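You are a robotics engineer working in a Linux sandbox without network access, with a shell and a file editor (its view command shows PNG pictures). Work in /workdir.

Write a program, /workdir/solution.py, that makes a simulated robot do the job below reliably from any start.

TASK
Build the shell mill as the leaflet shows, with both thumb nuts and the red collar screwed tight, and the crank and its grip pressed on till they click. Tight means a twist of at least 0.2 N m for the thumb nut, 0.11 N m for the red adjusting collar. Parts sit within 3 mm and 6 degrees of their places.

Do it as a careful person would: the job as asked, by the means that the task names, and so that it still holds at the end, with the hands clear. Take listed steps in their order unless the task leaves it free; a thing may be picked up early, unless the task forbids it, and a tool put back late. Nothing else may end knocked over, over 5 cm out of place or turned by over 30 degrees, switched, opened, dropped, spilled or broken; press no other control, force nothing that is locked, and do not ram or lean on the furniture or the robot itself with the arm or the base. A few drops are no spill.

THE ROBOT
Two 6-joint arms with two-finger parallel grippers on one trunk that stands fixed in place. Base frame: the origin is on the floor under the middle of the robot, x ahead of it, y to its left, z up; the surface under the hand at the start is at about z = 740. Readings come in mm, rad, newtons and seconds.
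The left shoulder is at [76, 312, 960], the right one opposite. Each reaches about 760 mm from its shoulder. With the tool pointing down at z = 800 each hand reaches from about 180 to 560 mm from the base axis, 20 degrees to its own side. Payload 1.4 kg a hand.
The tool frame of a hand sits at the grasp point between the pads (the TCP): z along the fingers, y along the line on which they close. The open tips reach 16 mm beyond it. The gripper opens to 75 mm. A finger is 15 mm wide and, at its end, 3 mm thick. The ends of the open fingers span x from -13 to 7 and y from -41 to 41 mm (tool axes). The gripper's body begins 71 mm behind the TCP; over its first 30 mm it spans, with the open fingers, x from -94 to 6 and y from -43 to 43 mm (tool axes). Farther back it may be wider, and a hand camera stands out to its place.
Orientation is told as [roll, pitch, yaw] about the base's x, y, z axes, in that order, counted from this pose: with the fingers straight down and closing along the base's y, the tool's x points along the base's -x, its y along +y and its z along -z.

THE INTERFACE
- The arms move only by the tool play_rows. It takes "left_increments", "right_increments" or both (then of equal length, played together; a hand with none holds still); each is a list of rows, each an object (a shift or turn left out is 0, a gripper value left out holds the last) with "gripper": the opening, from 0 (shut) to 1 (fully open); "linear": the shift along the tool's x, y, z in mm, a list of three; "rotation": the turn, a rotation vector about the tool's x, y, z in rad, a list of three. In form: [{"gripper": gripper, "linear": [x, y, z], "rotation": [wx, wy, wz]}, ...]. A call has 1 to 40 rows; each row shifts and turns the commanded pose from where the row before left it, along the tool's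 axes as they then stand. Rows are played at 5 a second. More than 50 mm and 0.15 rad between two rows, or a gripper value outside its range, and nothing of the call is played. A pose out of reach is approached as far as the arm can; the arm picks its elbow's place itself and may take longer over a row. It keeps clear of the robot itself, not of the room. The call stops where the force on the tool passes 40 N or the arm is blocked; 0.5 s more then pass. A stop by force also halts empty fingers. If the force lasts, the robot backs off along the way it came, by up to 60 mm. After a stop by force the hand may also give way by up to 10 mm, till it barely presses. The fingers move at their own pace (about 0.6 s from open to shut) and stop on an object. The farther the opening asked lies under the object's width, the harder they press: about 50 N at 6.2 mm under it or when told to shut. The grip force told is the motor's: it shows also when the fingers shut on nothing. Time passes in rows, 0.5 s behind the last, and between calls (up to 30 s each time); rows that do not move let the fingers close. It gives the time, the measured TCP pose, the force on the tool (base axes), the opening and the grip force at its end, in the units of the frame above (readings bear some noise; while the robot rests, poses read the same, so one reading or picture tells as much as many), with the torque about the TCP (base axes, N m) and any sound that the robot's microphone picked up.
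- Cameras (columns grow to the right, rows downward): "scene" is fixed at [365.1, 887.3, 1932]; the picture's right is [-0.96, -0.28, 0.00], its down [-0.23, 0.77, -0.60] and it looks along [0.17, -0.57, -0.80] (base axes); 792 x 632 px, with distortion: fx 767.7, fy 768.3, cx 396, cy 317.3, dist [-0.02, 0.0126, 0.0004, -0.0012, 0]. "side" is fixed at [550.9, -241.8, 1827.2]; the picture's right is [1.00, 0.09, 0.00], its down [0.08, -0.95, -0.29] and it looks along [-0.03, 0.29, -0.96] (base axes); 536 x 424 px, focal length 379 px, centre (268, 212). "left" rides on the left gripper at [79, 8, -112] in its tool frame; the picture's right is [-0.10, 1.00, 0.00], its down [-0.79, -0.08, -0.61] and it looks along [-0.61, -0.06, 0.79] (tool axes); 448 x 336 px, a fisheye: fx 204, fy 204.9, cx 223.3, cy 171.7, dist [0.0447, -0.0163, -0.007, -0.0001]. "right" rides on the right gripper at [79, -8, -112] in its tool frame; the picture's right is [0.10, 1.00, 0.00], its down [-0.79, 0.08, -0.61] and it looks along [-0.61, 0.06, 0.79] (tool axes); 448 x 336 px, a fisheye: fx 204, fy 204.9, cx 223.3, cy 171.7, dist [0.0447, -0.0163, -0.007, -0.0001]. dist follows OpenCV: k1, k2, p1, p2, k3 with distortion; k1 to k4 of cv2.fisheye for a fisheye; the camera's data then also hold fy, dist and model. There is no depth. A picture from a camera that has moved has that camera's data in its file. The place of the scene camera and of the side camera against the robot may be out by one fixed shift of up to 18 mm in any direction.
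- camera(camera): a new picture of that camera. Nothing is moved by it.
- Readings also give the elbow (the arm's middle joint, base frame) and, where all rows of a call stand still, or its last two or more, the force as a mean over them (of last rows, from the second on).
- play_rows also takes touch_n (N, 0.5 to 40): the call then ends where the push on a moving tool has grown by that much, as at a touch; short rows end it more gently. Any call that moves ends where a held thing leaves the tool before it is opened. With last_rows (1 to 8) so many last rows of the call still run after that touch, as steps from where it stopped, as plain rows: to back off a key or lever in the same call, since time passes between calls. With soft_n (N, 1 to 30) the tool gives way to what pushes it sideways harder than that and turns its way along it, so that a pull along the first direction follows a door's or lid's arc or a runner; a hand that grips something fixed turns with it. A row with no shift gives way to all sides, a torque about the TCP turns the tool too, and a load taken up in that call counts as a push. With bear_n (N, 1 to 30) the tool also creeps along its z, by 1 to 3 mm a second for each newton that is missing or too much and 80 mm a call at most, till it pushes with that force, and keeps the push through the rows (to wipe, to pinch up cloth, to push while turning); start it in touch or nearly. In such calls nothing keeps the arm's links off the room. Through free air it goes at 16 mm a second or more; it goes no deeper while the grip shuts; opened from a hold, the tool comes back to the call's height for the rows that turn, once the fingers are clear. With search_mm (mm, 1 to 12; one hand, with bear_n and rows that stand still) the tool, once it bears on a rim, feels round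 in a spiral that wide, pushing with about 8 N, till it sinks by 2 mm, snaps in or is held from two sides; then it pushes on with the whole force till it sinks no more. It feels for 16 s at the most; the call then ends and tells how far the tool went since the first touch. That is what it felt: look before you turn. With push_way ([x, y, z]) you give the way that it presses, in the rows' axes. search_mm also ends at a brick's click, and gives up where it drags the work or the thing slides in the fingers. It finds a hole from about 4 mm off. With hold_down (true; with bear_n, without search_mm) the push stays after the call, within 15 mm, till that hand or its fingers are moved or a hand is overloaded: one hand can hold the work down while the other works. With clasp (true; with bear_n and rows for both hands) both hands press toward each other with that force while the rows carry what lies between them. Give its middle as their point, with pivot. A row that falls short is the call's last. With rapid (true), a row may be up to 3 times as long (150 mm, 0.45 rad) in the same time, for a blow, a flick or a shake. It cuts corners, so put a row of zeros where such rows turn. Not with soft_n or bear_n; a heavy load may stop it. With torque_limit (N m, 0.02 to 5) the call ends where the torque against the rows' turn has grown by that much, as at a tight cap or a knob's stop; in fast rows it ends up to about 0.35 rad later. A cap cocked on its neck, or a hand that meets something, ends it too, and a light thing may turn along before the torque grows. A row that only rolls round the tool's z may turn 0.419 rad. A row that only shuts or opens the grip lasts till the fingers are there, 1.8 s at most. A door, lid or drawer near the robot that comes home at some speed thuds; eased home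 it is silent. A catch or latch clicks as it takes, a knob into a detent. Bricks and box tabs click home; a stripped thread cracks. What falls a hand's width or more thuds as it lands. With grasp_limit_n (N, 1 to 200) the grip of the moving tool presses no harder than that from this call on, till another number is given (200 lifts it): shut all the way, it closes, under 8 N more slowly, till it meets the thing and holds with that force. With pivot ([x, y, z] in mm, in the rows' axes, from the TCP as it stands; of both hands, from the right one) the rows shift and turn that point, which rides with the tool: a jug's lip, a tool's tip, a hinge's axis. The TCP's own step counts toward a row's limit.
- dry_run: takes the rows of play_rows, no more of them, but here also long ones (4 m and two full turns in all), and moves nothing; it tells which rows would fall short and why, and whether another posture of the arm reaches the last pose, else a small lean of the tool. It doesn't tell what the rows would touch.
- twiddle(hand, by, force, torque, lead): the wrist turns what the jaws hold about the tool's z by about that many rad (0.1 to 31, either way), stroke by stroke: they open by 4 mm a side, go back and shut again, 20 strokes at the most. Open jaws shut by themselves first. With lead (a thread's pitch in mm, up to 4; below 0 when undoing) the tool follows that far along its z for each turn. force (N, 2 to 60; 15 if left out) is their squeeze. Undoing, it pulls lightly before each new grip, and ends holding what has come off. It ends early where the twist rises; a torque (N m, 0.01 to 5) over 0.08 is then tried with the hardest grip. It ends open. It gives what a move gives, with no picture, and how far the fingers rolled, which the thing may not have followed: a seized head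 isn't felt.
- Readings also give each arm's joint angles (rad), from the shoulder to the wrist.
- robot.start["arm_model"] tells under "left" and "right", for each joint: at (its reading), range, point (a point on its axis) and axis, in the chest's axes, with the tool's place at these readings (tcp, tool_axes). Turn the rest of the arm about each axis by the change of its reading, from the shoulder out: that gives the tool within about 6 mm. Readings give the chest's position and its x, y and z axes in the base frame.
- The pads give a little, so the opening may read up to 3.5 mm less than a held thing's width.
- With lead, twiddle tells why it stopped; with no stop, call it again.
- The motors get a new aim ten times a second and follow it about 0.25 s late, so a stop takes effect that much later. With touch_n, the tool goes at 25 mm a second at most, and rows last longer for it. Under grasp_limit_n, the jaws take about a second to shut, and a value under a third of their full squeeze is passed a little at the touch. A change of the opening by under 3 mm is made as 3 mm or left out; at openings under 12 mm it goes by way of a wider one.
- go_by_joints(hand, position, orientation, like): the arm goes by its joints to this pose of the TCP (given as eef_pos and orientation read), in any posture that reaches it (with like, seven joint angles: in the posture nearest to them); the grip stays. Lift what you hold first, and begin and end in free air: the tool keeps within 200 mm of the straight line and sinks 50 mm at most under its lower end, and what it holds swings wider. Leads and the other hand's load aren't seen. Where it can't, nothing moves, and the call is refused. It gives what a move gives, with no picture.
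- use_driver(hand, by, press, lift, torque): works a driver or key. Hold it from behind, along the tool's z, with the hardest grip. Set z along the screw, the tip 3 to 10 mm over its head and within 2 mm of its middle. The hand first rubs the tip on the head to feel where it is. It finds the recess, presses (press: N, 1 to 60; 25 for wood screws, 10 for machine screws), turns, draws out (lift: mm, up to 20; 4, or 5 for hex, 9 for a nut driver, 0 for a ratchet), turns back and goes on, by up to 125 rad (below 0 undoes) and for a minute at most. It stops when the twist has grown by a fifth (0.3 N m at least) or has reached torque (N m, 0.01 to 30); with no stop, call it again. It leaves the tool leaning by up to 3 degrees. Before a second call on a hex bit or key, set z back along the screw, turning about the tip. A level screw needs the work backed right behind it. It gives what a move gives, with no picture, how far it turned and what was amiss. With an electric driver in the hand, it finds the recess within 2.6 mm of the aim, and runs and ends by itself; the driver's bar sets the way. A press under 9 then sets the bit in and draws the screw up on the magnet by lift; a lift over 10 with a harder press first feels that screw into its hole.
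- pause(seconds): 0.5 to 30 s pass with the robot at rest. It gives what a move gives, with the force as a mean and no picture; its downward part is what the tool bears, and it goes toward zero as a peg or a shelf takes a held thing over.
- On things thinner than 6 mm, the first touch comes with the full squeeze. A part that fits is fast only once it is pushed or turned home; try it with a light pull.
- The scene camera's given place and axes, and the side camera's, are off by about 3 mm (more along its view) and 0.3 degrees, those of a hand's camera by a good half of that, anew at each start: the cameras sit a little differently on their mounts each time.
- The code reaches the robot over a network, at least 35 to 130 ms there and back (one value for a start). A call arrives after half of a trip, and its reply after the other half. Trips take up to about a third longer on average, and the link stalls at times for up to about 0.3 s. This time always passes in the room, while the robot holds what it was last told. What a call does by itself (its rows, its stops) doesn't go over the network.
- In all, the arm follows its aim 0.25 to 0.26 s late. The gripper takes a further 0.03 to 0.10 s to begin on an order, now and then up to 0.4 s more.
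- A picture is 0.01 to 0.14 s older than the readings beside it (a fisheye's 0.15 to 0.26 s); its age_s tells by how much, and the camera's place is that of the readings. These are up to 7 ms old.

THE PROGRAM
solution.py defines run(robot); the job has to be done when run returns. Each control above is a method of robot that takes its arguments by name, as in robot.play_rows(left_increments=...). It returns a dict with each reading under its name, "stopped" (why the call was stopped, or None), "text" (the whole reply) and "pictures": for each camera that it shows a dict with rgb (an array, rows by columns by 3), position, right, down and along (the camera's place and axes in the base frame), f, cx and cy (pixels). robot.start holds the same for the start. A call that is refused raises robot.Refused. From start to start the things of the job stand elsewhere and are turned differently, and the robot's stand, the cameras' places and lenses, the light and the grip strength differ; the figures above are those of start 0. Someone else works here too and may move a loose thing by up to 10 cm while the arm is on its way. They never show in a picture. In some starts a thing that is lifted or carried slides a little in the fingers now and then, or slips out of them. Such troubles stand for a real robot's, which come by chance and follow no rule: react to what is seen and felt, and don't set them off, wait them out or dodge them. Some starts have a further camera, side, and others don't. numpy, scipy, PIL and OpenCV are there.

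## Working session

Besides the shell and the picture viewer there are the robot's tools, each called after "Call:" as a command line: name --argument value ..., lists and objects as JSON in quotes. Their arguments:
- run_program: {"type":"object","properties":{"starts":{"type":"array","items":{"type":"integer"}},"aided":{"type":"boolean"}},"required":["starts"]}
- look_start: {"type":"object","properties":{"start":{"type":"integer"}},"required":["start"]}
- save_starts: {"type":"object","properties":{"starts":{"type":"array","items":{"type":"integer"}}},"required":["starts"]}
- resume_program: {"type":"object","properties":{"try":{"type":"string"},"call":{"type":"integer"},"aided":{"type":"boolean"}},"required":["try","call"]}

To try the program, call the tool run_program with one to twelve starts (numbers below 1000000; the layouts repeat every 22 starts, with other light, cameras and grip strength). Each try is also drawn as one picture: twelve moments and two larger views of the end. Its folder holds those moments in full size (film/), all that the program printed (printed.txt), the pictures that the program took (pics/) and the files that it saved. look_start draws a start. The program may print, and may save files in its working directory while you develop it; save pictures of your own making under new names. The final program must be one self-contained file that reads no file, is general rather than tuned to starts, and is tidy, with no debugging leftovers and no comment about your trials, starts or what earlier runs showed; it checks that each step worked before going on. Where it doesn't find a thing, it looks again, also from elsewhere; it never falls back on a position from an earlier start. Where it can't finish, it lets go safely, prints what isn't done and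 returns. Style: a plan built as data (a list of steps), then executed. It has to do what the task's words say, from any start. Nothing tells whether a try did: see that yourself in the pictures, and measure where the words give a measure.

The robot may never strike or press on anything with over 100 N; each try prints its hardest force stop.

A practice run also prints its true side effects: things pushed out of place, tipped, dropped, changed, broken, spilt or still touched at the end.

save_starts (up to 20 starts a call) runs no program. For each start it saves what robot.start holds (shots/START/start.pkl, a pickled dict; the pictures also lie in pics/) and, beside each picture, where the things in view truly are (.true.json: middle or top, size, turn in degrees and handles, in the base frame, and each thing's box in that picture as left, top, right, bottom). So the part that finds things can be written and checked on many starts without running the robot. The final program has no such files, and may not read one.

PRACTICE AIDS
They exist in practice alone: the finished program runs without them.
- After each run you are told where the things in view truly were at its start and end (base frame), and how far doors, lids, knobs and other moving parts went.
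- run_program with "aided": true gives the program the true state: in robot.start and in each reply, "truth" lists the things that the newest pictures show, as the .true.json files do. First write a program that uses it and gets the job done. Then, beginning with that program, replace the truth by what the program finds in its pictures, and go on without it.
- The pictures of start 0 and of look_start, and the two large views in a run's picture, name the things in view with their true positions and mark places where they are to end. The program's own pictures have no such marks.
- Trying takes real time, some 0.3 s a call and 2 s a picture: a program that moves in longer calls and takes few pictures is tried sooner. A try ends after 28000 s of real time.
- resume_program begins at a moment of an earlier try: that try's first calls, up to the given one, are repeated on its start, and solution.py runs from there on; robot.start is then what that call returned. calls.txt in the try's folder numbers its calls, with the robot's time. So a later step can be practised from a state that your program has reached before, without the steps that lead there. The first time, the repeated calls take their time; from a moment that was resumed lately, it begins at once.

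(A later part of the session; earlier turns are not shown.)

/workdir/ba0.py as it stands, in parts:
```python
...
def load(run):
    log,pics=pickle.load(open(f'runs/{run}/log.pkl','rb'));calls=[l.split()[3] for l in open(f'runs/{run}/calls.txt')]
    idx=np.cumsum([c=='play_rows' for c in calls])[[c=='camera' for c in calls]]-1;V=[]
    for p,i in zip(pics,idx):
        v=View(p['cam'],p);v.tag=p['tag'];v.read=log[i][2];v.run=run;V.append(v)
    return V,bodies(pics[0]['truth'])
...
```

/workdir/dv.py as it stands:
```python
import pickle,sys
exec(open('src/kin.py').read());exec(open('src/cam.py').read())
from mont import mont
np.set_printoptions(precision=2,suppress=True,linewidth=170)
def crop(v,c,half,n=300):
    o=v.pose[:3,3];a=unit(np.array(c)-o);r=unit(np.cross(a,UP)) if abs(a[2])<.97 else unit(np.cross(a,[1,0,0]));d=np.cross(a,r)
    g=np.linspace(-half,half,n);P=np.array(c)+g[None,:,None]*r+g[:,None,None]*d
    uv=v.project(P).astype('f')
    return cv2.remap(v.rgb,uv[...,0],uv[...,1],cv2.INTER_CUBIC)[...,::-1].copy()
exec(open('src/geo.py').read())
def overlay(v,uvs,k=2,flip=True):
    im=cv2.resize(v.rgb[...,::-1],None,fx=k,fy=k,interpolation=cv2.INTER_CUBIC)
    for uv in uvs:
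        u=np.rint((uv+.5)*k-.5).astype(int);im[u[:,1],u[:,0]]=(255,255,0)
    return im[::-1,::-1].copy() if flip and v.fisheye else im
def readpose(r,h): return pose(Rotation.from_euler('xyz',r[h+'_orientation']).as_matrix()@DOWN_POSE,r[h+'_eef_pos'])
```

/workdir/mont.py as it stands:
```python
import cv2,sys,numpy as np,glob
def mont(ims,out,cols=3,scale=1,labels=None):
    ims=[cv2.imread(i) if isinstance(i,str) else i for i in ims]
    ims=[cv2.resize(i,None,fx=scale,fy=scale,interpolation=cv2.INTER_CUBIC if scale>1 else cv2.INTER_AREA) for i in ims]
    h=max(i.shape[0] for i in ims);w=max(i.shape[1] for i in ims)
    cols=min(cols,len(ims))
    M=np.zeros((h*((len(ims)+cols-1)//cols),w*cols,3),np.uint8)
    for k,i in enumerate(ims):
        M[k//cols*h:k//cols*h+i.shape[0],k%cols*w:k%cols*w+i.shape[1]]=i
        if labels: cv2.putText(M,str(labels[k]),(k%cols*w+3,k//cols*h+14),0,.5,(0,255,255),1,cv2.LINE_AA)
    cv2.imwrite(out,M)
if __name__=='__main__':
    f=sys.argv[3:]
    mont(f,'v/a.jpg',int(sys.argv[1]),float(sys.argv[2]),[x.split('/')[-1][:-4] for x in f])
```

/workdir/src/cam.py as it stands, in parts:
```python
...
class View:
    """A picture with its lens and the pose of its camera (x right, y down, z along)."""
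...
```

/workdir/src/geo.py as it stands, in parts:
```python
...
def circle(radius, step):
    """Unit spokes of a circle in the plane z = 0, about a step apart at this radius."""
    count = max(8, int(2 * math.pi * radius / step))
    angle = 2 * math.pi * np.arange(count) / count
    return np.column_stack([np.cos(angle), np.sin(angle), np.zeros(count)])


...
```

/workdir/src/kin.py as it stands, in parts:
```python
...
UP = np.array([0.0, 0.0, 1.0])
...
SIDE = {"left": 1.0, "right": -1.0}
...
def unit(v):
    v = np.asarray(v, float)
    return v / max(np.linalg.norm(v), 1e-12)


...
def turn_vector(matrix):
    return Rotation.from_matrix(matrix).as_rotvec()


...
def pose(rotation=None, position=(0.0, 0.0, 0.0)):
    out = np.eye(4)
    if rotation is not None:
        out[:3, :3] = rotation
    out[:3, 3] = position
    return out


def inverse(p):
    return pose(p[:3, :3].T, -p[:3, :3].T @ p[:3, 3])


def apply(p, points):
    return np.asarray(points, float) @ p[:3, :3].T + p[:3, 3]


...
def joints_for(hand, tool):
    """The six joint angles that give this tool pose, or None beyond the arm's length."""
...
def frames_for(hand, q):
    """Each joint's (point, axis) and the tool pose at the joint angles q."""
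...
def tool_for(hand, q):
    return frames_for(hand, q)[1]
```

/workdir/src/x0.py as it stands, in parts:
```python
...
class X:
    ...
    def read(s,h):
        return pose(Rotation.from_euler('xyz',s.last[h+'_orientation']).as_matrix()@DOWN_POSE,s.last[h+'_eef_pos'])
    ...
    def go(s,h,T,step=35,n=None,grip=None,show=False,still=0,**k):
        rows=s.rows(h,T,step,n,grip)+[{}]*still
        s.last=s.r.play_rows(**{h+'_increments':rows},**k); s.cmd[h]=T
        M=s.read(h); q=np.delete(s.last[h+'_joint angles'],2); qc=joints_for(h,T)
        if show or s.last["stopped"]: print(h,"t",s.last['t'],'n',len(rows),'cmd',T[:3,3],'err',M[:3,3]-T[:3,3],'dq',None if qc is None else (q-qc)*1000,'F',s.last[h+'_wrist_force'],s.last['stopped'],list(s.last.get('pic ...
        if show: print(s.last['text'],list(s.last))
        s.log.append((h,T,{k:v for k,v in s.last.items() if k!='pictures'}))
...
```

View /workdir/v/a.jpg

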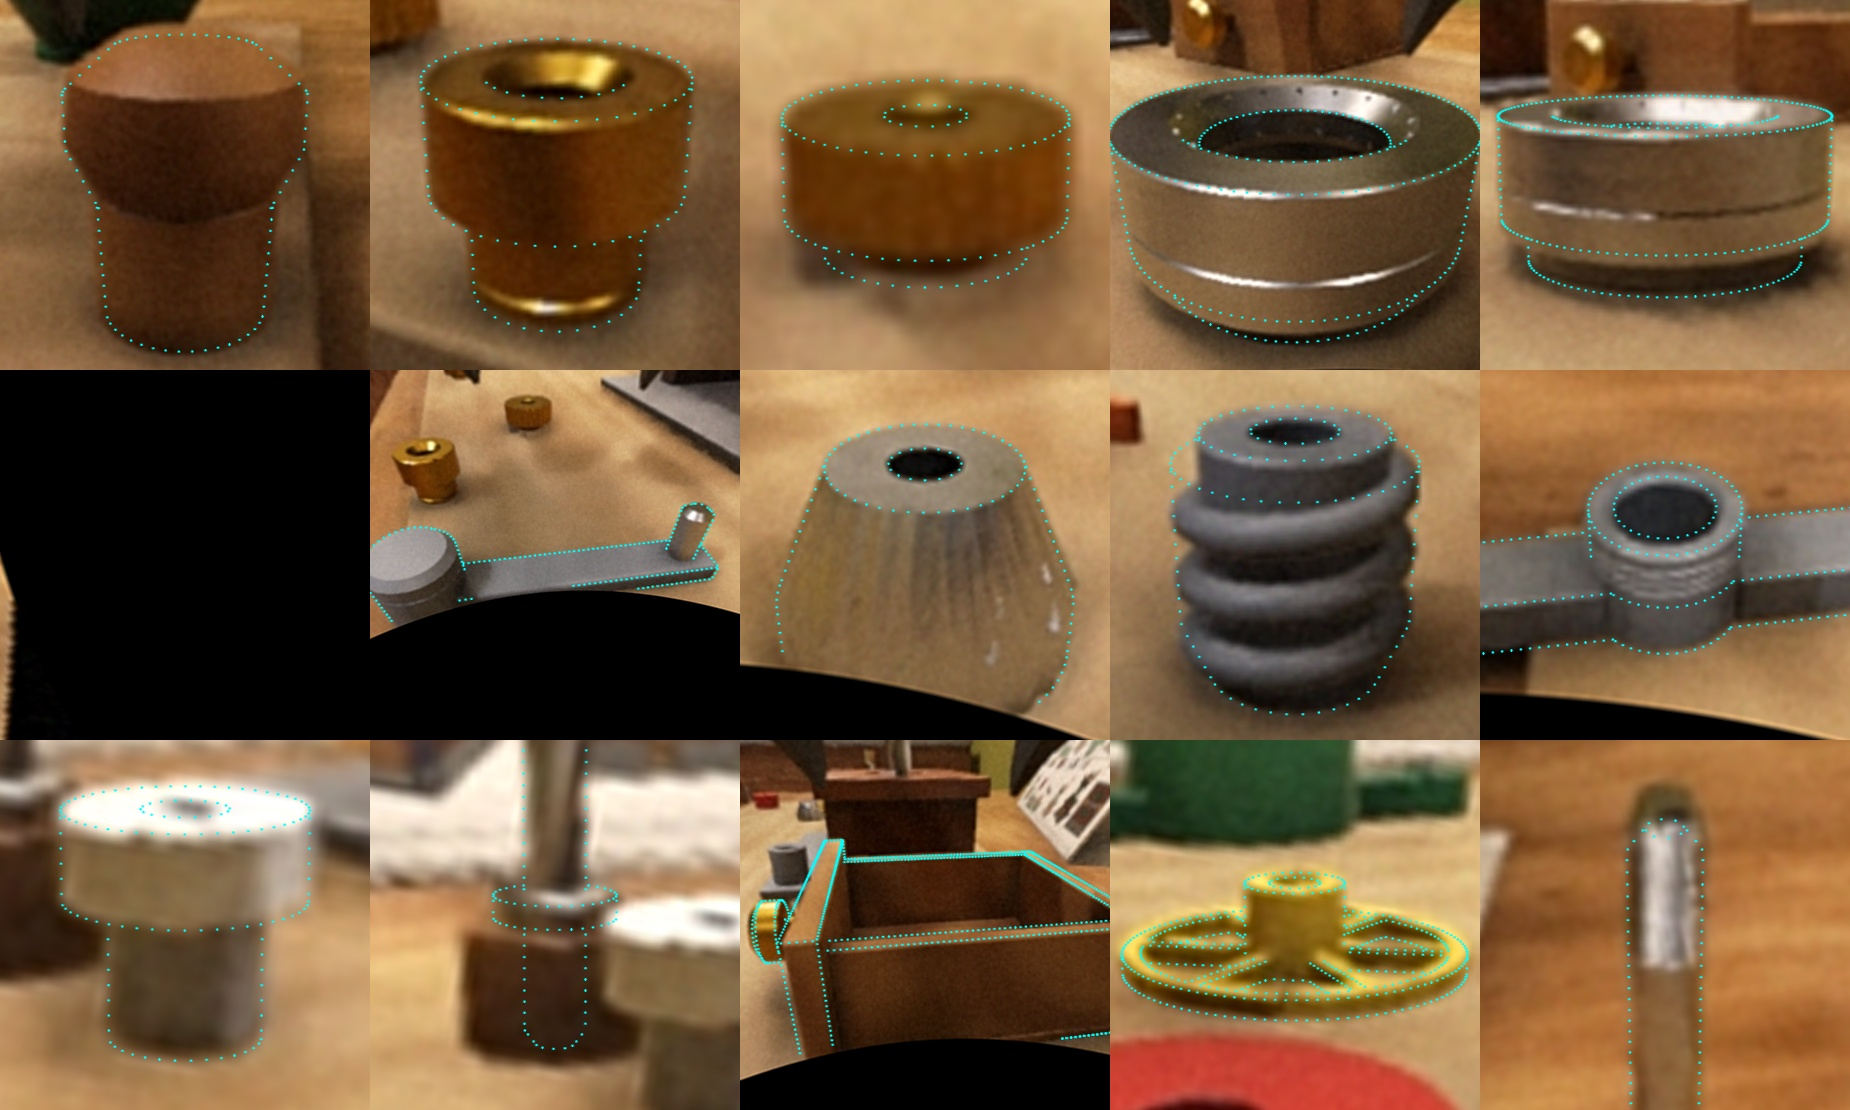

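```bash
cd /workdir; cat > cal.py <<'E'
import sys;sys.argv=sys.argv[:1]
from ba1 import *
from scipy.optimize import least_squares
def torques(h,q):
    ax,T=frames_for(h,q)
    ms=[(1,(ax[1][0]+ax[2][0])/2,1.3),(2,(ax[2][0]+ax[3][0])/2,1.0),(3,ax[4][0]*.7+ax[3][0]*.3,.45),(4,apply(T,[-44,0,-150]),.4),(5,apply(T,[-42,0,-80]),.7)]
    return np.array([sum(np.cross((p-ax[j][0])/1000,[0,0,-9.81*m])@ax[j][1] for k,p,m in ms if k>=j) for j in range(6)])
if __name__=='__main__':
 for st in('start0','start5','start8','start13'):
  for h in SIDE:
    V=[v for r in R if r[4:]==st for v in R[r][0] if v.name==h and v.tag not in('hand',)]
    rel=pose(Rotation.from_matrix([v.rel[:3,:3] for v in V]).mean().as_matrix(),np.mean([v.rel[:3,3] for v in V],0))
    Q=np.array([joints_for(h,v.told@rel) for v in V])
    D=np.array([joints_for(h,v.pose@rel@pose(None,MO[st,h])) if joints_for(h,v.pose@rel@pose(None,MO[st,h])) is not None else np.zeros(6) for v in V])-Q;TQ=np.array([torques(h,q) for q in Q])
    if st=='start0': print(inverse(rel)[:3,3],turn_vector(inverse(rel)[:3,:3])*1000,np.std([v.rel[:3,3] for v in V],0))
    if st=='start5' or (st=='start0' and h=='right'):
      for v,q,d,t in list(zip(V,Q,D,TQ))[::2 if st=='start0' else 1]: print(h[0],v.tag[:6].ljust(6),q,np.rint(d*1000).astype(int),t[1:].round(1))
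    print(st,h,D.mean(0)*1000,D.std(0)*1000)
E
python3 cal.py
```

```text
[  78.67    8.91 -111.71] [-496.41 -548.62 1602.36] [0.67 0.3  0.81]
start0 left [   1.19 -104.88  155.6  -157.66   27.76   16.43] [20.16 14.95 35.14 25.92 14.53 12.09]
[  78.57   -7.32 -112.1 ] [-533.46 -485.15 1416.09] [0.48 0.31 0.27]
r grip   [-0.27  0.42  2.54 -0.72  1.36 -0.17] [-15  14 -25  52 -24   3] [6.8 3.4 1.3 0.1 0. ]
r grip   [-0.17  0.45  2.07  0.14  1.31 -0.45] [-18  14 -33  60 -23  -6] [ 8.2  4.6  0.8  0.1 -0. ]
r worm   [ 0.13  0.29  2.48 -0.15  0.82 -0.88] [-32  20 -35  81 -22 -32] [6.  3.6 0.7 0.4 0. ]
r ring   [ 0.07  0.47  2.37 -0.51  1.09 -0.41] [-20  12 -26  61 -24 -13] [7.6 3.8 1.2 0.2 0. ]
r ring   [ 0.21  0.6   1.8   0.33  1.37 -0.45] [-22  14 -30  58 -17 -15] [9.5 4.8 0.6 0.1 0. ]
r hopper [-0.12  0.84  1.36  0.66  0.74 -1.22] [-17  39 -74  89 -20 -13] [11.3  5.1  0.4  0.5  0. ]
r drawer [0.43 0.83 1.36 0.34 2.24 0.74] [-21  22 -35  45 -24 -25] [11.7  5.6  0.9 -0.3 -0. ]
r sweepe [ 0.54  0.45  2.41 -0.53  1.99  0.38] [-23  14 -10  28 -23 -25] [ 7.3  3.7  1.2 -0.2 -0. ]
r crank  [ 0.8   0.56  2.14 -0.31  2.17  0.57] [-24  15  -4  18 -19 -32] [ 8.7  4.2  1.1 -0.3 -0. ]
r crank  [0.56 0.71 1.61 0.67 1.98 1.22] [-15  20 -37  56  -6 -13] [10.1  4.7  0.3 -0.2 -0. ]
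r bush   [ 0.85  0.63  2.07 -0.43  1.56 -0.01] [-26  14  -6  45 -21 -27] [ 9.4  4.5  1.3  0.  -0. ]
r nut    [0.96 0.79 1.65 0.06 2.27 0.73] [-21  18  -2  14 -11 -35] [10.9  5.   0.9 -0.3 -0. ]
r mill   [0.79 0.81 1.32 0.27 2.16 0.57] [-15  20 -15  32 -13 -24] [11.9  5.9  1.1 -0.3 -0. ]
r own    [0.75 0.79 0.69 1.51 1.67 0.75] [-13  54 -95  86   2  -4] [10.9  5.   0.3 -0.1 -0. ]
r own    [ 0.78  0.8   0.67  1.49  1.53 -0.24] [ -16   71 -130  115    4   -5] [11.   5.1  0.3  0.   0. ]
r own    [ 0.8   0.81  0.67  1.51  1.45 -0.75] [ -20   56 -100   97    3   -8] [11.1  5.   0.2  0.1  0. ]
r        [0.13 0.43 1.41 1.3  1.58 0.13] [ -7  26 -53  62  -7   0] [ 8.5  5.1 -0.  -0.   0. ]
r        [0.47 0.74 1.47 0.91 1.58 0.47] [-24  21 -41  55  -1 -12] [10.3  4.7  0.   0.  -0. ]
r        [0.84 0.43 1.71 0.51 2.07 0.72] [-18  21 -15  42 -13 -18] [ 9.   5.5  0.7 -0.3  0. ]
r        [0.69 0.88 0.65 0.86 2.09 0.5 ] [ -8  35 -52  55  -8 -13] [12.4  6.   1.1 -0.2 -0. ]
start0 right [-19.22  25.44 -39.8   59.   -12.56 -16.8 ] [ 6.1  15.16 31.34 25.21  9.95 10.3 ]
l cal    [0.9  0.33 2.   0.21 2.33 0.79] [ 1 -4  9  4  7 31] [ 7.9  5.3  0.9 -0.4 -0. ]
l cal    [0.54 0.33 1.65 0.77 1.88 0.67] [  5 -10   5  12  10  38] [ 8.3  5.6  0.6 -0.2 -0. ]
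l cal    [ 0.42  0.03  1.9   0.61  1.1  -0.56] [ -9 -16  11  16   5  26] [ 6.2  6.   0.9  0.2 -0. ]
l cal    [0.89 0.53 1.37 0.82 2.11 0.87] [ 2 -9 14  5 11 34] [ 9.9  5.7  0.6 -0.3 -0. ]
l cal    [0.82 0.32 1.69 0.5  1.91 0.42] [  4 -13  17   6  10  32] [ 8.5  6.   1.  -0.2  0. ]
l cal    [0.86 0.36 1.82 0.11 1.75 0.15] [ -4 -12  20   3   6  27] [ 8.9  6.   1.2 -0.1  0. ]
l cal    [0.78 0.12 2.16 0.19 2.23 0.66] [  6 -10   9   9   7  33] [ 6.5  5.5  1.  -0.3 -0. ]
l cal    [ 0.42  0.71  0.81  1.33  1.34 -0.64] [ -6 -13  10  11   9  29] [10.7  5.3  0.5  0.1 -0. ]
l cal    [0.76 0.08 1.94 0.33 1.94 0.34] [  0 -14  15   8   8  31] [ 6.8  6.1  1.2 -0.2  0. ]
l lash0+ [0.77 0.08 1.94 0.32 1.95 0.34] [  5 -14  16   7   9  31] [ 6.8  6.1  1.2 -0.2 -0. ]
l lash0- [0.76 0.08 1.94 0.32 1.95 0.34] [ -1 -13  16   6   8  31] [ 6.8  6.1  1.2 -0.2 -0. ]
l lash4+ [0.76 0.08 1.94 0.32 1.96 0.34] [  0 -13  14   8   9  31] [ 6.8  6.1  1.2 -0.2  0. ]
l lash4- [0.76 0.08 1.94 0.32 1.94 0.34] [  3 -14  15   8   8  31] [ 6.8  6.1  1.2 -0.2 -0. ]
l lash5+ [0.76 0.08 1.94 0.32 1.95 0.35] [  1 -15  18   5   9  31] [ 6.8  6.1  1.2 -0.2 -0. ]
l lash5- [0.76 0.08 1.94 0.31 1.95 0.33] [  2 -14  15   7   8  29] [ 6.8  6.1  1.2 -0.2  0. ]
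start5 left [  0.67 -12.19  13.61   7.5    8.34  30.88] [4.07 2.99 3.78 3.23 1.54 2.71]
r cal    [-0.01 -0.22  2.55 -0.04  1.14 -0.36] [-22 -67  34   1 -40 -13] [3.8 5.6 1.2 0.2 0. ]
r cal    [ 0.52  0.22  1.53  0.82  1.32 -0.36] [ -3 -46  41 -26 -21   1] [ 7.7  6.   0.9  0.1 -0. ]
r cal    [0.2  0.5  1.08 1.2  1.59 0.08] [ -1 -53  48 -29 -23   1] [ 9.5  5.5  0.6 -0.  -0. ]
r cal    [0.71 0.13 2.08 0.41 2.24 0.84] [ 24 -35  30 -14  -1  20] [ 6.5  5.4  0.8 -0.3 -0. ]
r cal    [ 0.62  0.67  1.24  0.94  1.5  -0.26] [  3 -43  55 -42 -15   4] [10.7  5.5  0.5  0.   0. ]
r cal    [0.34 0.27 1.71 0.73 1.79 0.48] [  8 -52  45 -28 -14   7] [ 7.9  5.7  0.7 -0.1 -0. ]
r cal    [0.71 0.36 1.57 0.88 2.02 0.92] [ 20 -36  34 -24  -5  19] [ 8.4  5.6  0.5 -0.3 -0. ]
r cal    [ 0.51  0.54  1.1   1.22  1.44 -0.43] [  2 -46  47 -31 -18   4] [9.7 5.5 0.5 0.1 0. ]
r cal    [ 0.24 -0.27  2.42  0.02  1.64  0.05] [ -3 -74  37   1 -21  -3] [ 4.   6.1  1.4 -0.  -0. ]
r lash0+ [ 0.24 -0.26  2.42  0.02  1.65  0.05] [  0 -73  38  -3 -22  -3] [ 4.   6.1  1.4 -0.  -0. ]
r lash0- [ 0.23 -0.26  2.43  0.01  1.64  0.05] [ -6 -71  37  -2 -22  -3] [ 4.   6.1  1.4 -0.  -0. ]
r lash4+ [ 0.24 -0.26  2.43  0.01  1.66  0.05] [ -5 -72  36  -1 -19  -4] [ 4.   6.1  1.4 -0.   0. ]
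r lash4- [ 0.24 -0.26  2.43  0.01  1.64  0.05] [ -2 -75  40  -3 -22  -3] [ 4.   6.1  1.4 -0.  -0. ]
r lash5+ [ 0.24 -0.26  2.43  0.01  1.64  0.06] [ -1 -76  41  -3 -21  -3] [ 4.   6.1  1.4 -0.  -0. ]
r lash5- [ 0.24 -0.26  2.43  0.01  1.65  0.05] [ -2 -73  36   0 -21  -4] [ 4.   6.1  1.4 -0.   0. ]
start5 right [  0.84 -59.47  39.92 -13.62 -19.13   1.3 ] [10.48 14.92  6.35 14.37  8.4   8.43]
start8 left [-43.47  77.25 -60.9  107.   -28.78 -41.26] [13.52 25.96 30.57 30.61 15.55  8.84]
start8 right [  0.98  19.79 -17.84  39.51  28.89 -68.36] [ 5.43 10.51 24.92 22.64  6.37  7.96]
start13 left [  9.89 -53.93  57.18 -45.24  20.67  32.07] [11.64  9.4  15.96 11.69  8.99  4.34]
start13 right [ 8.65 -7.73  9.81  2.4  24.1  15.4 ] [3.54 5.98 4.46 6.96 3.85 3.72]
```

```bash
cd /workdir; cat > cal2.py <<'E'
from cal import *
DATA=[]
for st in('start0','start5','start8','start13'):
  for h in SIDE:
    V=[v for r in R if r[4:]==st for v in R[r][0] if v.name==h and v.tag not in('hand',)]
    rel=pose(Rotation.from_matrix([v.rel[:3,:3] for v in V]).mean().as_matrix(),np.mean([v.rel[:3,3] for v in V],0))
    Y=[];F=[]
    for v in V:
        T=v.told@rel;q=joints_for(h,T);U=v.pose@rel@pose(None,MO[st,h]);ax,_=frames_for(h,q);p=T[:3,3]
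        Y.append(np.r_[turn_vector(U[:3,:3]@T[:3,:3].T)*300,U[:3,3]-p])
        tw=lambda o,a:np.r_[a*300,np.cross(a,p-o)];tr=lambda a:np.r_[0,0,0,a]
        J=np.array([tw(*a) for a in ax]).T;tq=torques(h,q);E=np.eye(3)
        F.append(dict(off=J*.01,gain=J*(q-[.4,.5,1.7,.4,1.57,0])*.01,sag=(J*tq*[0,.001,.001,.01,.01,0])[:,1:5],bt=np.array([tr(e) for e in E]).T,br=np.array([tw(ax[0][0]-[0,0,60],e)*.01 for e in E[:2]]).T,
          ct=np.array([tr(e) for e in T[:3,:3].T]).T,cr=np.array([tw(v.told[:3,3],e)*.01 for e in T[:3,:3].T]).T,quad=J*(q-[.4,.5,1.7,.4,1.57,0])**2*.01,
          ln=np.array([tr(unit(ax[i+1][0]-ax[i][0])) for i in (1,2,3)]).T))
    DATA.append((st,h,np.array(Y),F,V))
for ks in(['off'],['off','sag'],['off','gain'],['off','bt'],['off','bt','br'],['off','ct','cr'],['off','bt','br','ct','cr'],['off','bt','br','ct','cr','sag'],['off','bt','br','ct','cr','sag','gain','quad','ln']):
    o=[]
    for st,h,Y,F,V in DATA:
        A=np.vstack([np.hstack([f[k] for k in ks]) for f in F]);x=np.linalg.solve(A.T@A+np.eye(A.shape[1])*.01,A.T@Y.ravel());r=(Y.ravel()-A@x).reshape(-1,6);o.append(r.std())
        if len(ks)==6: print('   ',st,h[0],x.round(1))
        if len(ks)==6 and st=='start0': print(r.std(0))
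    print(ks,np.array(o))
E
python3 cal2.py
```

```text
['off'] [4.27 2.41 0.95 2.28 3.39 1.59 2.04 0.98]
['off', 'sag'] [3.89 2.34 0.82 1.43 3.02 1.52 1.75 0.96]
['off', 'gain'] [2.7  2.29 0.82 1.36 2.89 1.36 1.18 0.88]
['off', 'bt'] [1.31 1.94 0.91 1.15 1.18 1.3  0.92 0.96]
['off', 'bt', 'br'] [1.24 1.39 0.83 1.06 1.13 1.04 0.63 0.74]
['off', 'ct', 'cr'] [3.71 2.16 0.63 1.52 1.99 1.47 1.26 0.82]
['off', 'bt', 'br', 'ct', 'cr'] [0.86 0.93 0.49 0.59 0.55 0.61 0.53 0.52]
    start0 l [ -0.    0.5  -0.4 -10.9   2.2   0.8 -28.1  -2.9   5.4   0.3  -1.    2.1   0.3  -0.9  -0.2  -0.6  -1.    0.2   1.1   0.5   2.2]
[0.53 0.92 1.08 0.51 0.82 0.37]
    start0 r [-0.7  2.9 -0.7  3.9 -1.8  0.4 10.7 -2.7 -0.3 -0.5 -2.5  1.5  0.3 -3.  -0.2 -0.3 -0.  -0.4  1.6  0.4  1.6]
[0.76 0.83 0.78 0.85 1.17 0.66]
    start5 l [-0.2 -1.4  1.   0.7  0.2  2.8  3.5  0.3 -0.3  0.3 -0.9  3.1 -1.5 -1.7  0.1 -0.3 -0.7  1.  -0.6  0.9  1.7]
    start5 r [-0.7  0.1 -0.2 -2.8 -2.3 -0.3 -7.1 -0.7 -1.5 -0.2 -1.4  1.6 -0.5 -5.9 -0.5 -0.3  0.2  1.  -0.2  0.4  0.3]
    start8 l [ 1.1 -0.   1.5 12.1 -1.2  0.8 27.   5.7 -8.3 -0.6 -1.8  0.5  0.2 -4.4 -0.5 -0.2 -0.9  0.7 -3.   0.9  1.9]
    start8 r [ 1.2  1.1  2.1  2.7  1.4 -3.1 13.3 -1.3  0.3 -0.6 -2.7  1.6 -1.4 -5.8  0.2  0.8 -1.5  0.6 -1.3  0.4 -1.1]
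    start13 l [ 0.2  1.4  0.2 -4.   0.4  2.2 -9.1  2.8 -1.5 -0.4 -3.   0.2 -1.1  0.  -0.3 -0.4 -0.8  0.6  0.5  0.7  2.4]
    start13 r [ 0.3 -0.6  1.3  0.5  1.   1.5  4.2  0.5 -2.1 -0.5 -1.9  1.7  0.6 -2.8 -0.  -0.1  0.6  0.9 -0.6  0.5  0.4]
['off', 'bt', 'br', 'ct', 'cr', 'sag'] [0.75 0.86 0.42 0.56 0.45 0.58 0.37 0.5 ]
['off', 'bt', 'br', 'ct', 'cr', 'sag', 'gain', 'quad', 'ln'] [0.64 0.74 0.4  0.44 0.43 0.44 0.35 0.4 ]
```

```bash
cd /workdir
cat > fr.py <<'E'
from dv import *
import glob
from cal import torques
for run in sorted(glob.glob('runs/00[56]_*')):
  log,_=pickle.load(open(run+'/log.pkl','rb'))
  for hand in SIDE:
    X=[];Y=[];S=[];G=[];prev=None
    for h,T,r in log:
        if h!=hand: continue
        q=np.delete(r[h+'_joint angles'],2);qc=joints_for(h,T)
        if qc is None or abs(q-qc).max()>.08: continue
        ax,M=frames_for(h,q);F=np.array(r[h+'_wrist_force']);N=np.array(r[h+'_wrist_torque'])
        if prev is not None:
            Y.append([(np.cross((M[:3,3]-p)/1000,F)+N)@a for p,a in ax]);X.append(q-qc);S.append(q-prev);G.append(torques(h,q))
        prev=q
    X,Y,S,G=map(np.array,(X,Y,S,G))
    print(run[5:],hand[0],'kp',np.array([np.polyfit(X[:,j],Y[:,j],1)[0] for j in range(6)]).round(0),'cor',np.array([np.corrcoef(X[:,j],Y[:,j])[0,1] for j in range(6)]).round(1),'fw',np.array([np.median(X[S[:,j]>.02,j]) for j in range(6)]).__mul__(1000).round(),'bk',np.array([np.median(X[S[:,j]<-.02,j]) for j in range(6)]).__mul__(1000).round())
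for h in SIDE:
    L=[]
    for s in range(40):
        st=pickle.load(open(f'shots/{s}/start.pkl','rb'));L.append(inverse(tool_for(h,np.delete(st['arm_model'][h]['at'],2)))@View(h,st['pictures'][h]).told)
    L=np.array(L);print(L[:,:3,3].mean(0),L[:,:3,3].std(0),(L[:,:3,:3].mean(0).T*1000).ravel(),L[:,:3,:3].std(0).max())
E
python3 fr.py
```

```text
005_start0 l kp [ 45.  36.  62. -17.  -3.  14.] cor [ 0.2  0.5  0.5 -0.2 -0.1  0.5] fw [ -0. -12.  -7.  -9.  -4.  -7.] bk [ 5. 13.  4. 15.  9.  8.]
005_start0 r kp [ 23.  24.  90. -55.   3.  15.] cor [ 0.1  0.3  0.6 -0.5  0.1  0.5] fw [ -7. -10.  -8. -14.  -9.  -6.] bk [ 4. 14. 16.  6.  7. 10.]
006_start13 l kp [ 43.  28.  78. -22.   3.   9.] cor [ 0.4  0.3  0.6 -0.2  0.2  0.5] fw [ -1. -12.  -6. -11.  -8.  -7.] bk [ 6. 14. 13.  6. 14. 11.]
006_start13 r kp [ 49.  -4. 111. -86.  -1.  13.] cor [ 0.4 -0.   0.8 -0.7 -0.   0.5] fw [ -1. -15. -12. -11.  -6.  -8.] bk [ 4.  9. 18. 10.  4. 11.]
006_start5 l kp [ 60.  13. 114. -51.   0.   9.] cor [ 0.4  0.2  0.7 -0.5  0.   0.4] fw [ -4. -10.  -9. -10.  -3.  -7.] bk [ 3. 13. 12. 11. 11.  8.]
006_start5 r kp [ 22.  -1. 107. -71.   3.   6.] cor [ 0.2 -0.   0.7 -0.5  0.2  0.3] fw [ -4. -12.  -7.  -6. -13.  -7.] bk [ 2. 11. 11.  9. 11. 10.]
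006_start8 l kp [ 57.  28. 113. -47.  -8.  11.] cor [ 0.4  0.3  0.9 -0.6 -0.3  0.4] fw [ -2. -13.  -8. -10.  -7.  -4.] bk [ 7.  7. 16. 10. 12.  9.]
006_start8 r kp [ 44.  -5. 135. -74.   5.   8.] cor [ 0.3 -0.1  0.8 -0.7  0.2  0.3] fw [ -3. -14.  -9. -11. -13.  -8.] bk [ 3. 13. 11. 13. 10.  7.]
[  78.97    7.55 -112.17] [0.98 1.11 0.11] [ -97.18  995.27   -0.21 -786.83  -76.96 -612.35 -609.47  -59.35  790.59] 0.0009953173206317817
[  78.83   -7.78 -112.36] [0.46 0.51 0.1 ] [  97.78  995.21   -0.18 -786.82   77.2  -612.33 -609.38   60.01  790.6 ] 0.0009947592414487662
```

```bash
cd /workdir; cat > src/e4.py <<'E'
def run(robot):
    x=X(robot);h='right';rng=np.random.default_rng(0)
    def q(): return np.delete(x.last[h+'_joint angles'],2)
    def play(qs,**k):
        rows=[]
        for a in qs:
            T=tool_for(h,a);rows+=x.rows(h,T,n=1);x.cmd[h]=T
        x.last=robot.play_rows(right_increments=rows,**k)
    db=np.array([4,12,11,10,9,8])*1e-3
    for mode in 'ABCABC':
        x.go(h,G(470,-50,1010,30,45))
        T=G(555+rng.uniform(-10,10),rng.uniform(-30,30),975,25,47);x.go(h,T,20);qd=joints_for(h,T);c=qd.copy();o=[]
        for i in range(6):
            e=qd-q();o.append(f"{np.linalg.norm(x.read(h)[:3,3]-T[:3,3]):.1f}/{abs(e).max()*1000:.0f}")
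            if mode=='A':
                big=abs(e)>.0015;same=(c-q())*np.sign(e)>.75*db
                c=np.where(big,np.where(same,c+e*.8,qd+np.sign(e)*db*.75),c);c0=joints_for(h,x.cmd[h]);play([(c+c0)/2,c])
            if mode=='B':
                if i>0: c=c+e*.8
                play([c+db*a for a in(1.5,-1.5,1.3,-1.2,1,-.9,.7,-.5,0)])
            if mode=='C':
                C=x.cmd[h].copy();C[:3,3]+=T[:3,3]-x.read(h)[:3,3];x.go(h,C,n=2)
        print(mode,*o)
    x.go(h,G(440,-130,1000,20,40),grip=0);x.go(h,G(440,-130,800,20,40))
    def rep(tag):
        ax,M=frames_for(h,q());F=np.array(x.last.get(h+'_mean force',x.last[h+'_wrist_force']));N=np.array(x.last[h+'_wrist_torque'])
        print(tag,x.last[h+'_eef_pos'],x.last[h+'_orientation'],'dq',np.rint((q()-joints_for(h,x.cmd[h]))*1000),'F',F.round(0),'tau',np.array([(np.cross((M[:3,3]-p)/1000,F)+N)@a for p,a in ax]).round(1),x.last['stopped'])
    for z in (780,770,760,750,740,730,720,710,780):
        x.go(h,G(440,-130,z,20,40),5,still=3);rep(z)
    way=(x.cmd[h][:3,:3].T@-UP).tolist()
    for f in(5,20):
        x.last=robot.play_rows(right_increments=[{}]*15,bear_n=f,push_way=way);rep(f)
        print([l for l in x.last['text'].split('\n') if not l.startswith(('left','right_','chest'))])
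        x.last=robot.play_rows(right_increments=[{}]*3);rep('after')
    x.go(h,G(440,-130,820,20,40),10,still=2);rep('up40')
    x.go(h,G(440,-130,760,20,40),5,touch_n=5);rep('touch');print([l for l in x.last['text'].split('\n') if not l.startswith(('left','right_','chest'))])
    x.go(h,G(440,-130,800,20,40),10,still=2);rep('up40')
E
cat src/kin.py src/x0.py src/e4.py > solution.py
```

```text
(no output)
```

Call:
run_program --starts '[0]'

```text
start 0: the program ran to its end; ended at 102 s after 66 calls; force stops 2, the hardest at 40 N; side effects: none; picture: runs/007_start0/film.png
truly, at the start (base frame, mm): meal drawer middle [550.0, -130.0, 771.0], turned -90.0 degrees; brass foot bush middle [332.0, -1.0, 759.0], turned -8.0 degrees; mill spindle middle [580.0, 195.0, 822.0], turned -90.0 degrees; orange sweeper middle [342.0, -148.0, 755.0], turned 129.0 degrees; cone burr middle [452.0, 273.0, 761.0], turned 81.0 degrees; feed worm middle [347.0, -246.0, 761.0], turned 78.0 degrees; burr housing middle [590.0, 310.0, 765.0], turned -90.0 degrees; ring burr middle [415.0, -260.0, 762.0], turned -90.0 degrees; green hopper middle [549.0, -320.0, 769.0], turned -5.0 degrees; finger guard middle [465.0, 354.0, 756.0], turned 121.0 degrees; mill bridge middle [619.0, 468.0, 759.0], turned -82.0 degrees; white top bush middle [543.0, 197.0, 760.0], turned 46.0 degrees; burr brush middle [540.0, 420.0, 794.0], turned -90.0 degrees; thumb nut middle [386.0, 66.0, 756.0], turned 133.0 degrees; thumb nut middle [351.0, 212.0, 756.0], turned 139.0 degrees; red adjusting collar middle [363.0, 410.0, 760.0], turned -59.0 degrees
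truly, at the end (base frame, mm): meal drawer middle [550.0, -130.0, 771.0], turned -90.0 degrees; brass foot bush middle [332.0, -1.0, 759.0], turned -8.0 degrees; mill spindle middle [580.0, 195.0, 822.0], turned -90.0 degrees; orange sweeper middle [342.0, -148.0, 755.0], turned 129.0 degrees; cone burr middle [452.0, 273.0, 761.0], turned 81.0 degrees; feed worm middle [347.0, -246.0, 761.0], turned 78.0 degrees; burr housing middle [590.0, 310.0, 765.0], turned -90.0 degrees; ring burr middle [415.0, -260.0, 762.0], turned -90.0 degrees; green hopper middle [549.0, -320.0, 769.0], turned -5.0 degrees; finger guard middle [465.0, 354.0, 756.0], turned 121.0 degrees; mill bridge middle [619.0, 468.0, 759.0], turned -82.0 degrees; white top bush middle [543.0, 197.0, 760.0], turned 46.0 degrees; burr brush middle [540.0, 420.0, 794.0], turned -90.0 degrees; thumb nut middle [386.0, 66.0, 756.0], turned 133.0 degrees; thumb nut middle [351.0, 212.0, 756.0], turned 139.0 degrees; red adjusting collar middle [363.0, 410.0, 760.0], turned -59.0 degrees
.8 -0.8 -0.6  0.  -0. ] None
780 [453.0, -121.9, 804.4] [0.005, -0.778, 0.352] dq [  6. -50.  -3. -29.   1.  -4.] F [ 3.  1. -3.] tau [-0.   0.8 -0.5 -0.3 -0.   0. ] None
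5 [459.3, -118.2, 772.7] [0.007, -0.799, 0.351] dq [   7.   74.    2. -176.    3.   -2.] F [-1. -0.  4.] tau [ 0.1 -1.4 -0.5 -0.2 -0.   0. ] None
['t: 93.8', "right joints allow a turn about the tool's z of: [1.92, -2.094]", 'stops so far: 1, the hardest at 40 N']
after [459.3, -118.2, 772.7] [0.007, -0.799, 0.351] dq [   7.   74.    2. -176.    3.   -2.] F [-3. -1.  6.] tau [ 0.1 -1.7 -0.3 -0.1 -0.   0. ] None
20 [464.5, -116.2, 774.0] [0.011, -0.827, 0.347] dq [   7.   85.    2. -216.    3.   -2.] F [-8. -3. 13.] tau [ 0.3 -4.  -0.3 -0.3 -0.  -0. ] stopped in row 4 (right hand): the force on the tool passed its limit at 40 N (the readings are from after the stop); the commanded pose is now the measured one
['t: 96.2', "right joints allow a turn about the tool's z of: [1.92, -2.094]", 'stops so far: 2, the hardest at 40 N', 'stopped in row 4 (right hand): the force on the tool passed its limit at 40 N (the readings are from after the stop); the commanded pose is now the measured one']
after [464.5, -116.2, 774.0] [0.011, -0.827, 0.347] dq [   7.   85.   -0. -216.    3.   -2.] F [-0.  0.  0.] tau [ 0.1 -0.1 -0.  -0.  -0.   0. ] None
up40 [460.6, -118.4, 806.6] [0.009, -0.818, 0.349] dq [   6.   86.   34. -241.    1.   -4.] F [ 4.  2. -4.] tau [ 0.2  1.1 -0.4 -0.3 -0.1  0. ] None
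right t 100.5 n 12 cmd [ 440. -130.  760.] err [20.9 12.6 43.5] dq [  7.09 -93.9   -7.74 -20.67   3.42  -3.6 ] F [0.9, 0.9, -1.4] stopped in row 4 (right hand): the force on the tool changed by as much as was asked; the commanded pose now lies on the row's line, as far along as the tool got []
touch [460.9, -117.4, 803.5] [0.008, -0.82, 0.351] dq [  7. -94.  -8. -21.   3.  -4.] F [ 1.  1. -1.] tau [ 0.2  0.3 -0.1 -0.1 -0.1  0. ] stopped in row 4 (right hand): the force on the tool changed by as much as was asked; the commanded pose now lies on the row's line, as far along as the tool got
['t: 100.5', "right joints allow a turn about the tool's z of: [1.92, -2.094]", 'stops so far: 2, the hardest at 40 N', "stopped in row 4 (right hand): the force on the tool changed by as much as was asked; the commanded pose now lies on the row's line, as far along as the tool got"]
up40 [453.4, -121.6, 841.2] [0.009, -0.815, 0.351] dq [   6. -101.   11.  -27.    1.   -4.] F [ 2.  1. -4.] tau [-0.   1.3  0.6  0.2 -0.   0. ] None
```

```bash
cd /workdir; head -16 runs/007_start0/printed.txt | cut -c1-420
```

```text
A 6.0/12 2.5/5 1.1/6 1.8/7 3.8/4 0.6/2
B 4.9/14 1.2/2 2.1/4 2.6/4 1.5/4 1.5/3
C 4.7/11 3.8/9 3.4/27 3.9/27 2.1/20 6.6/10
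A 6.4/20 1.6/4 1.7/13 1.3/10 5.9/6 3.0/9
B 6.4/19 2.0/6 5.8/15 4.6/8 0.8/5 5.3/11
C 6.0/13 3.5/14 0.6/21 0.5/21 1.0/23 1.1/23
780 [440.8, -127.4, 786.1] [-0.003, -0.705, 0.358] dq [  6. -17.  -3.  13.   1.  -2.] F [1. 1. 2.] tau [ 0.3 -1.1 -1.  -0.4 -0.1  0. ] None
770 [441.7, -127.1, 775.9] [-0.003, -0.707, 0.358] dq [  6. -14.  -7.  12.   1.  -2.] F [0. 1. 3.] tau [ 0.3 -1.3 -1.  -0.4 -0.1 -0. ] None
760 [443.3, -126.1, 772.1] [-0.002, -0.719, 0.356] dq [  6. -33.  -4.  17.   1.  -2.] F [-3. -0.  7.] tau [ 0.5 -2.1 -0.5 -0.1 -0.1  0. ] None
750 [448.9, -123.3, 771.5] [0.002, -0.747, 0.354] dq [  6. -53.  -5.   7.   1.  -2.] F [-6. -2. 12.] tau [ 0.4 -3.7 -0.7 -0.2 -0.1 -0. ] None
right t 81.7 n 5 cmd [ 440. -130.  740.] err [17.1 10.7 34.1] dq [  7.09 -76.99  -4.55 -12.77   1.42  -1.6 ] F [-0.1, 1.1, -0.4] stopped in row 5 (right hand): the force on the tool passed its limit at 40 N (the readings are from after the stop); the commanded pose is now the measured one []
740 [457.1, -119.3, 774.1] [0.007, -0.791, 0.351] dq [  7. -77.  -5. -13.   1.  -2.] F [-10.  -4.  20.] tau [ 0.3 -6.4 -1.2 -0.7  0.  -0. ] stopped in row 5 (right hand): the force on the tool passed its limit at 40 N (the readings are from after the stop); the commanded pose is now the measured one
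730 [459.5, -118.3, 772.6] [0.009, -0.805, 0.349] dq [   6. -102.   -2.   -2.    1.   -2.] F [-3. -1.  7.] tau [ 0.1 -2.1 -0.4 -0.2  0.   0. ] None
720 [468.7, -114.0, 772.2] [0.016, -0.854, 0.344] dq [   7. -112.    1.  -47.    3.   -2.] F [-7. -3. 11.] tau [ 0.1 -3.3  0.1 -0.1  0.1 -0. ] None
710 [479.7, -108.7, 771.8] [0.023, -0.902, 0.338] dq [   7. -115.   -7.  -82.    3.   -2.] F [-4. -1.  8.] tau [ 0.1 -2.8 -0.8 -0.6  0.  -0. ] None
780 [453.0, -121.9, 804.4] [0.005, -0.778, 0.352] dq [  6. -50.  -3. -29.   1.  -4.] F [ 3.  1. -3.] tau [-0.   0.8 -0.5 -0.3 -0.   0. ] None
```

```bash
cd /workdir; cat > src/e4.py <<'E'
def run(robot):
    x=X(robot);h='right';rng=np.random.default_rng(0);L=[]
    def q(): return np.delete(x.last[h+'_joint angles'],2)
    def play(qs,tag,**k):
        rows=[]
        for a in qs:
            T=tool_for(h,a);rows+=x.rows(h,T,n=1);x.cmd[h]=T
        x.last=robot.play_rows(right_increments=rows,**k);L.append((tag,np.array(qs)-qd,q()-qd,x.read(h)[:3,3]-T0[:3,3]))
    for T0 in (G(555,0,1000,25,47),G(450,-200,900,15,35)):
        x.go(h,T0,20);qd=joints_for(h,T0)
        for a in list(range(0,40,2))+list(range(40,-30,-2))+list(range(-30,1,2)): play([qd+a*1e-3],'ramp')
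        for a in [8,12,12,16,16,16,20,20,20,24,24,-8,-8,-12,-12,-16,-16,-16,-20,-20,-24,-24]: play([qd+a*1e-3,qd],'pulse')
        for k in range(8):
            play([qd-a*1e-3 for a in (15,30,40,40,34,28,22,17,12,8,4,0)],'approach')
    pickle.dump(L,open('L.pkl','wb'))
E
cat src/kin.py src/x0.py src/e4.py > solution.py
```

```text
(no output)
```

Call:
run_program --starts '[0]' --aided true

```text
start 0: the program ran to its end; ended at 205 s after 204 calls; force stops 0; side effects: none; picture: runs/008_start0/film.png
truly, at the start (base frame, mm): meal drawer middle [550.0, -130.0, 771.0], turned -90.0 degrees; brass foot bush middle [332.0, -1.0, 759.0], turned -8.0 degrees; mill spindle middle [580.0, 195.0, 822.0], turned -90.0 degrees; orange sweeper middle [342.0, -148.0, 755.0], turned 129.0 degrees; cone burr middle [452.0, 273.0, 761.0], turned 81.0 degrees; feed worm middle [347.0, -246.0, 761.0], turned 78.0 degrees; burr housing middle [590.0, 310.0, 765.0], turned -90.0 degrees; ring burr middle [415.0, -260.0, 762.0], turned -90.0 degrees; green hopper middle [549.0, -320.0, 769.0], turned -5.0 degrees; finger guard middle [465.0, 354.0, 756.0], turned 121.0 degrees; mill bridge middle [619.0, 468.0, 759.0], turned -82.0 degrees; white top bush middle [543.0, 197.0, 760.0], turned 46.0 degrees; burr brush middle [540.0, 420.0, 794.0], turned -90.0 degrees; thumb nut middle [386.0, 66.0, 756.0], turned 133.0 degrees; thumb nut middle [351.0, 212.0, 756.0], turned 139.0 degrees; red adjusting collar middle [363.0, 410.0, 760.0], turned -59.0 degrees
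truly, at the end (base frame, mm): meal drawer middle [550.0, -130.0, 771.0], turned -90.0 degrees; brass foot bush middle [332.0, -1.0, 759.0], turned -8.0 degrees; mill spindle middle [580.0, 195.0, 822.0], turned -90.0 degrees; orange sweeper middle [342.0, -148.0, 755.0], turned 129.0 degrees; cone burr middle [452.0, 273.0, 761.0], turned 81.0 degrees; feed worm middle [347.0, -246.0, 761.0], turned 78.0 degrees; burr housing middle [590.0, 310.0, 765.0], turned -90.0 degrees; ring burr middle [415.0, -260.0, 762.0], turned -90.0 degrees; green hopper middle [549.0, -320.0, 769.0], turned -5.0 degrees; finger guard middle [465.0, 354.0, 756.0], turned 121.0 degrees; mill bridge middle [619.0, 468.0, 759.0], turned -82.0 degrees; white top bush middle [543.0, 197.0, 760.0], turned 46.0 degrees; burr brush middle [540.0, 420.0, 794.0], turned -90.0 degrees; thumb nut middle [386.0, 66.0, 756.0], turned 133.0 degrees; thumb nut middle [351.0, 212.0, 756.0], turned 139.0 degrees; red adjusting collar middle [363.0, 410.0, 760.0], turned -59.0 degrees
```

```bash
cd /workdir; rm -f v/a.png; cat > d6.py <<'E'
from dv import *
import glob
L=pickle.load(open(sorted(glob.glob('runs/*/L.pkl'))[-1],'rb'))
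im=np.full((1140,1600,3),255,'u1')
for j in range(6):
    y0=100+190*j;k=2.3;dx=1580/len(L)
    for g in(-20,-10,0,10,20): cv2.line(im,(0,int(y0-g*k)),(1600,int(y0-g*k)),(150,)*3 if g==0 else (225,)*3)
    for i,(t,c,q,e) in enumerate(L):
        cv2.circle(im,(int(5+i*dx),int(y0-k*1000*c[0 if t=='pulse' else -1][j])),1,(0,0,255),-1);cv2.circle(im,(int(5+i*dx),int(y0-k*1000*q[j])),2,(255,0,0),-1)
cv2.imwrite('v/a.png',im);print(np.array([e for t,c,q,e in L if t=='approach']).T.round(1))
E
python3 d6.py
```

```text
[[ 1.1  1.6  1.4  1.9  0.7  1.9  1.5  1.2  3.8  2.4  4.2  1.9  4.9  1.3  3.5  2.9]
 [-1.9 -2.2 -1.5 -1.6 -1.8 -2.3 -2.3 -2.6 -0.6 -0.5  0.2  0.4  1.   0.2  1.   0.9]
 [10.1  9.9 12.8 13.1 10.   9.4  8.8  4.9 10.7  7.2  9.3  8.6 10.   8.   8.9  9. ]]
```

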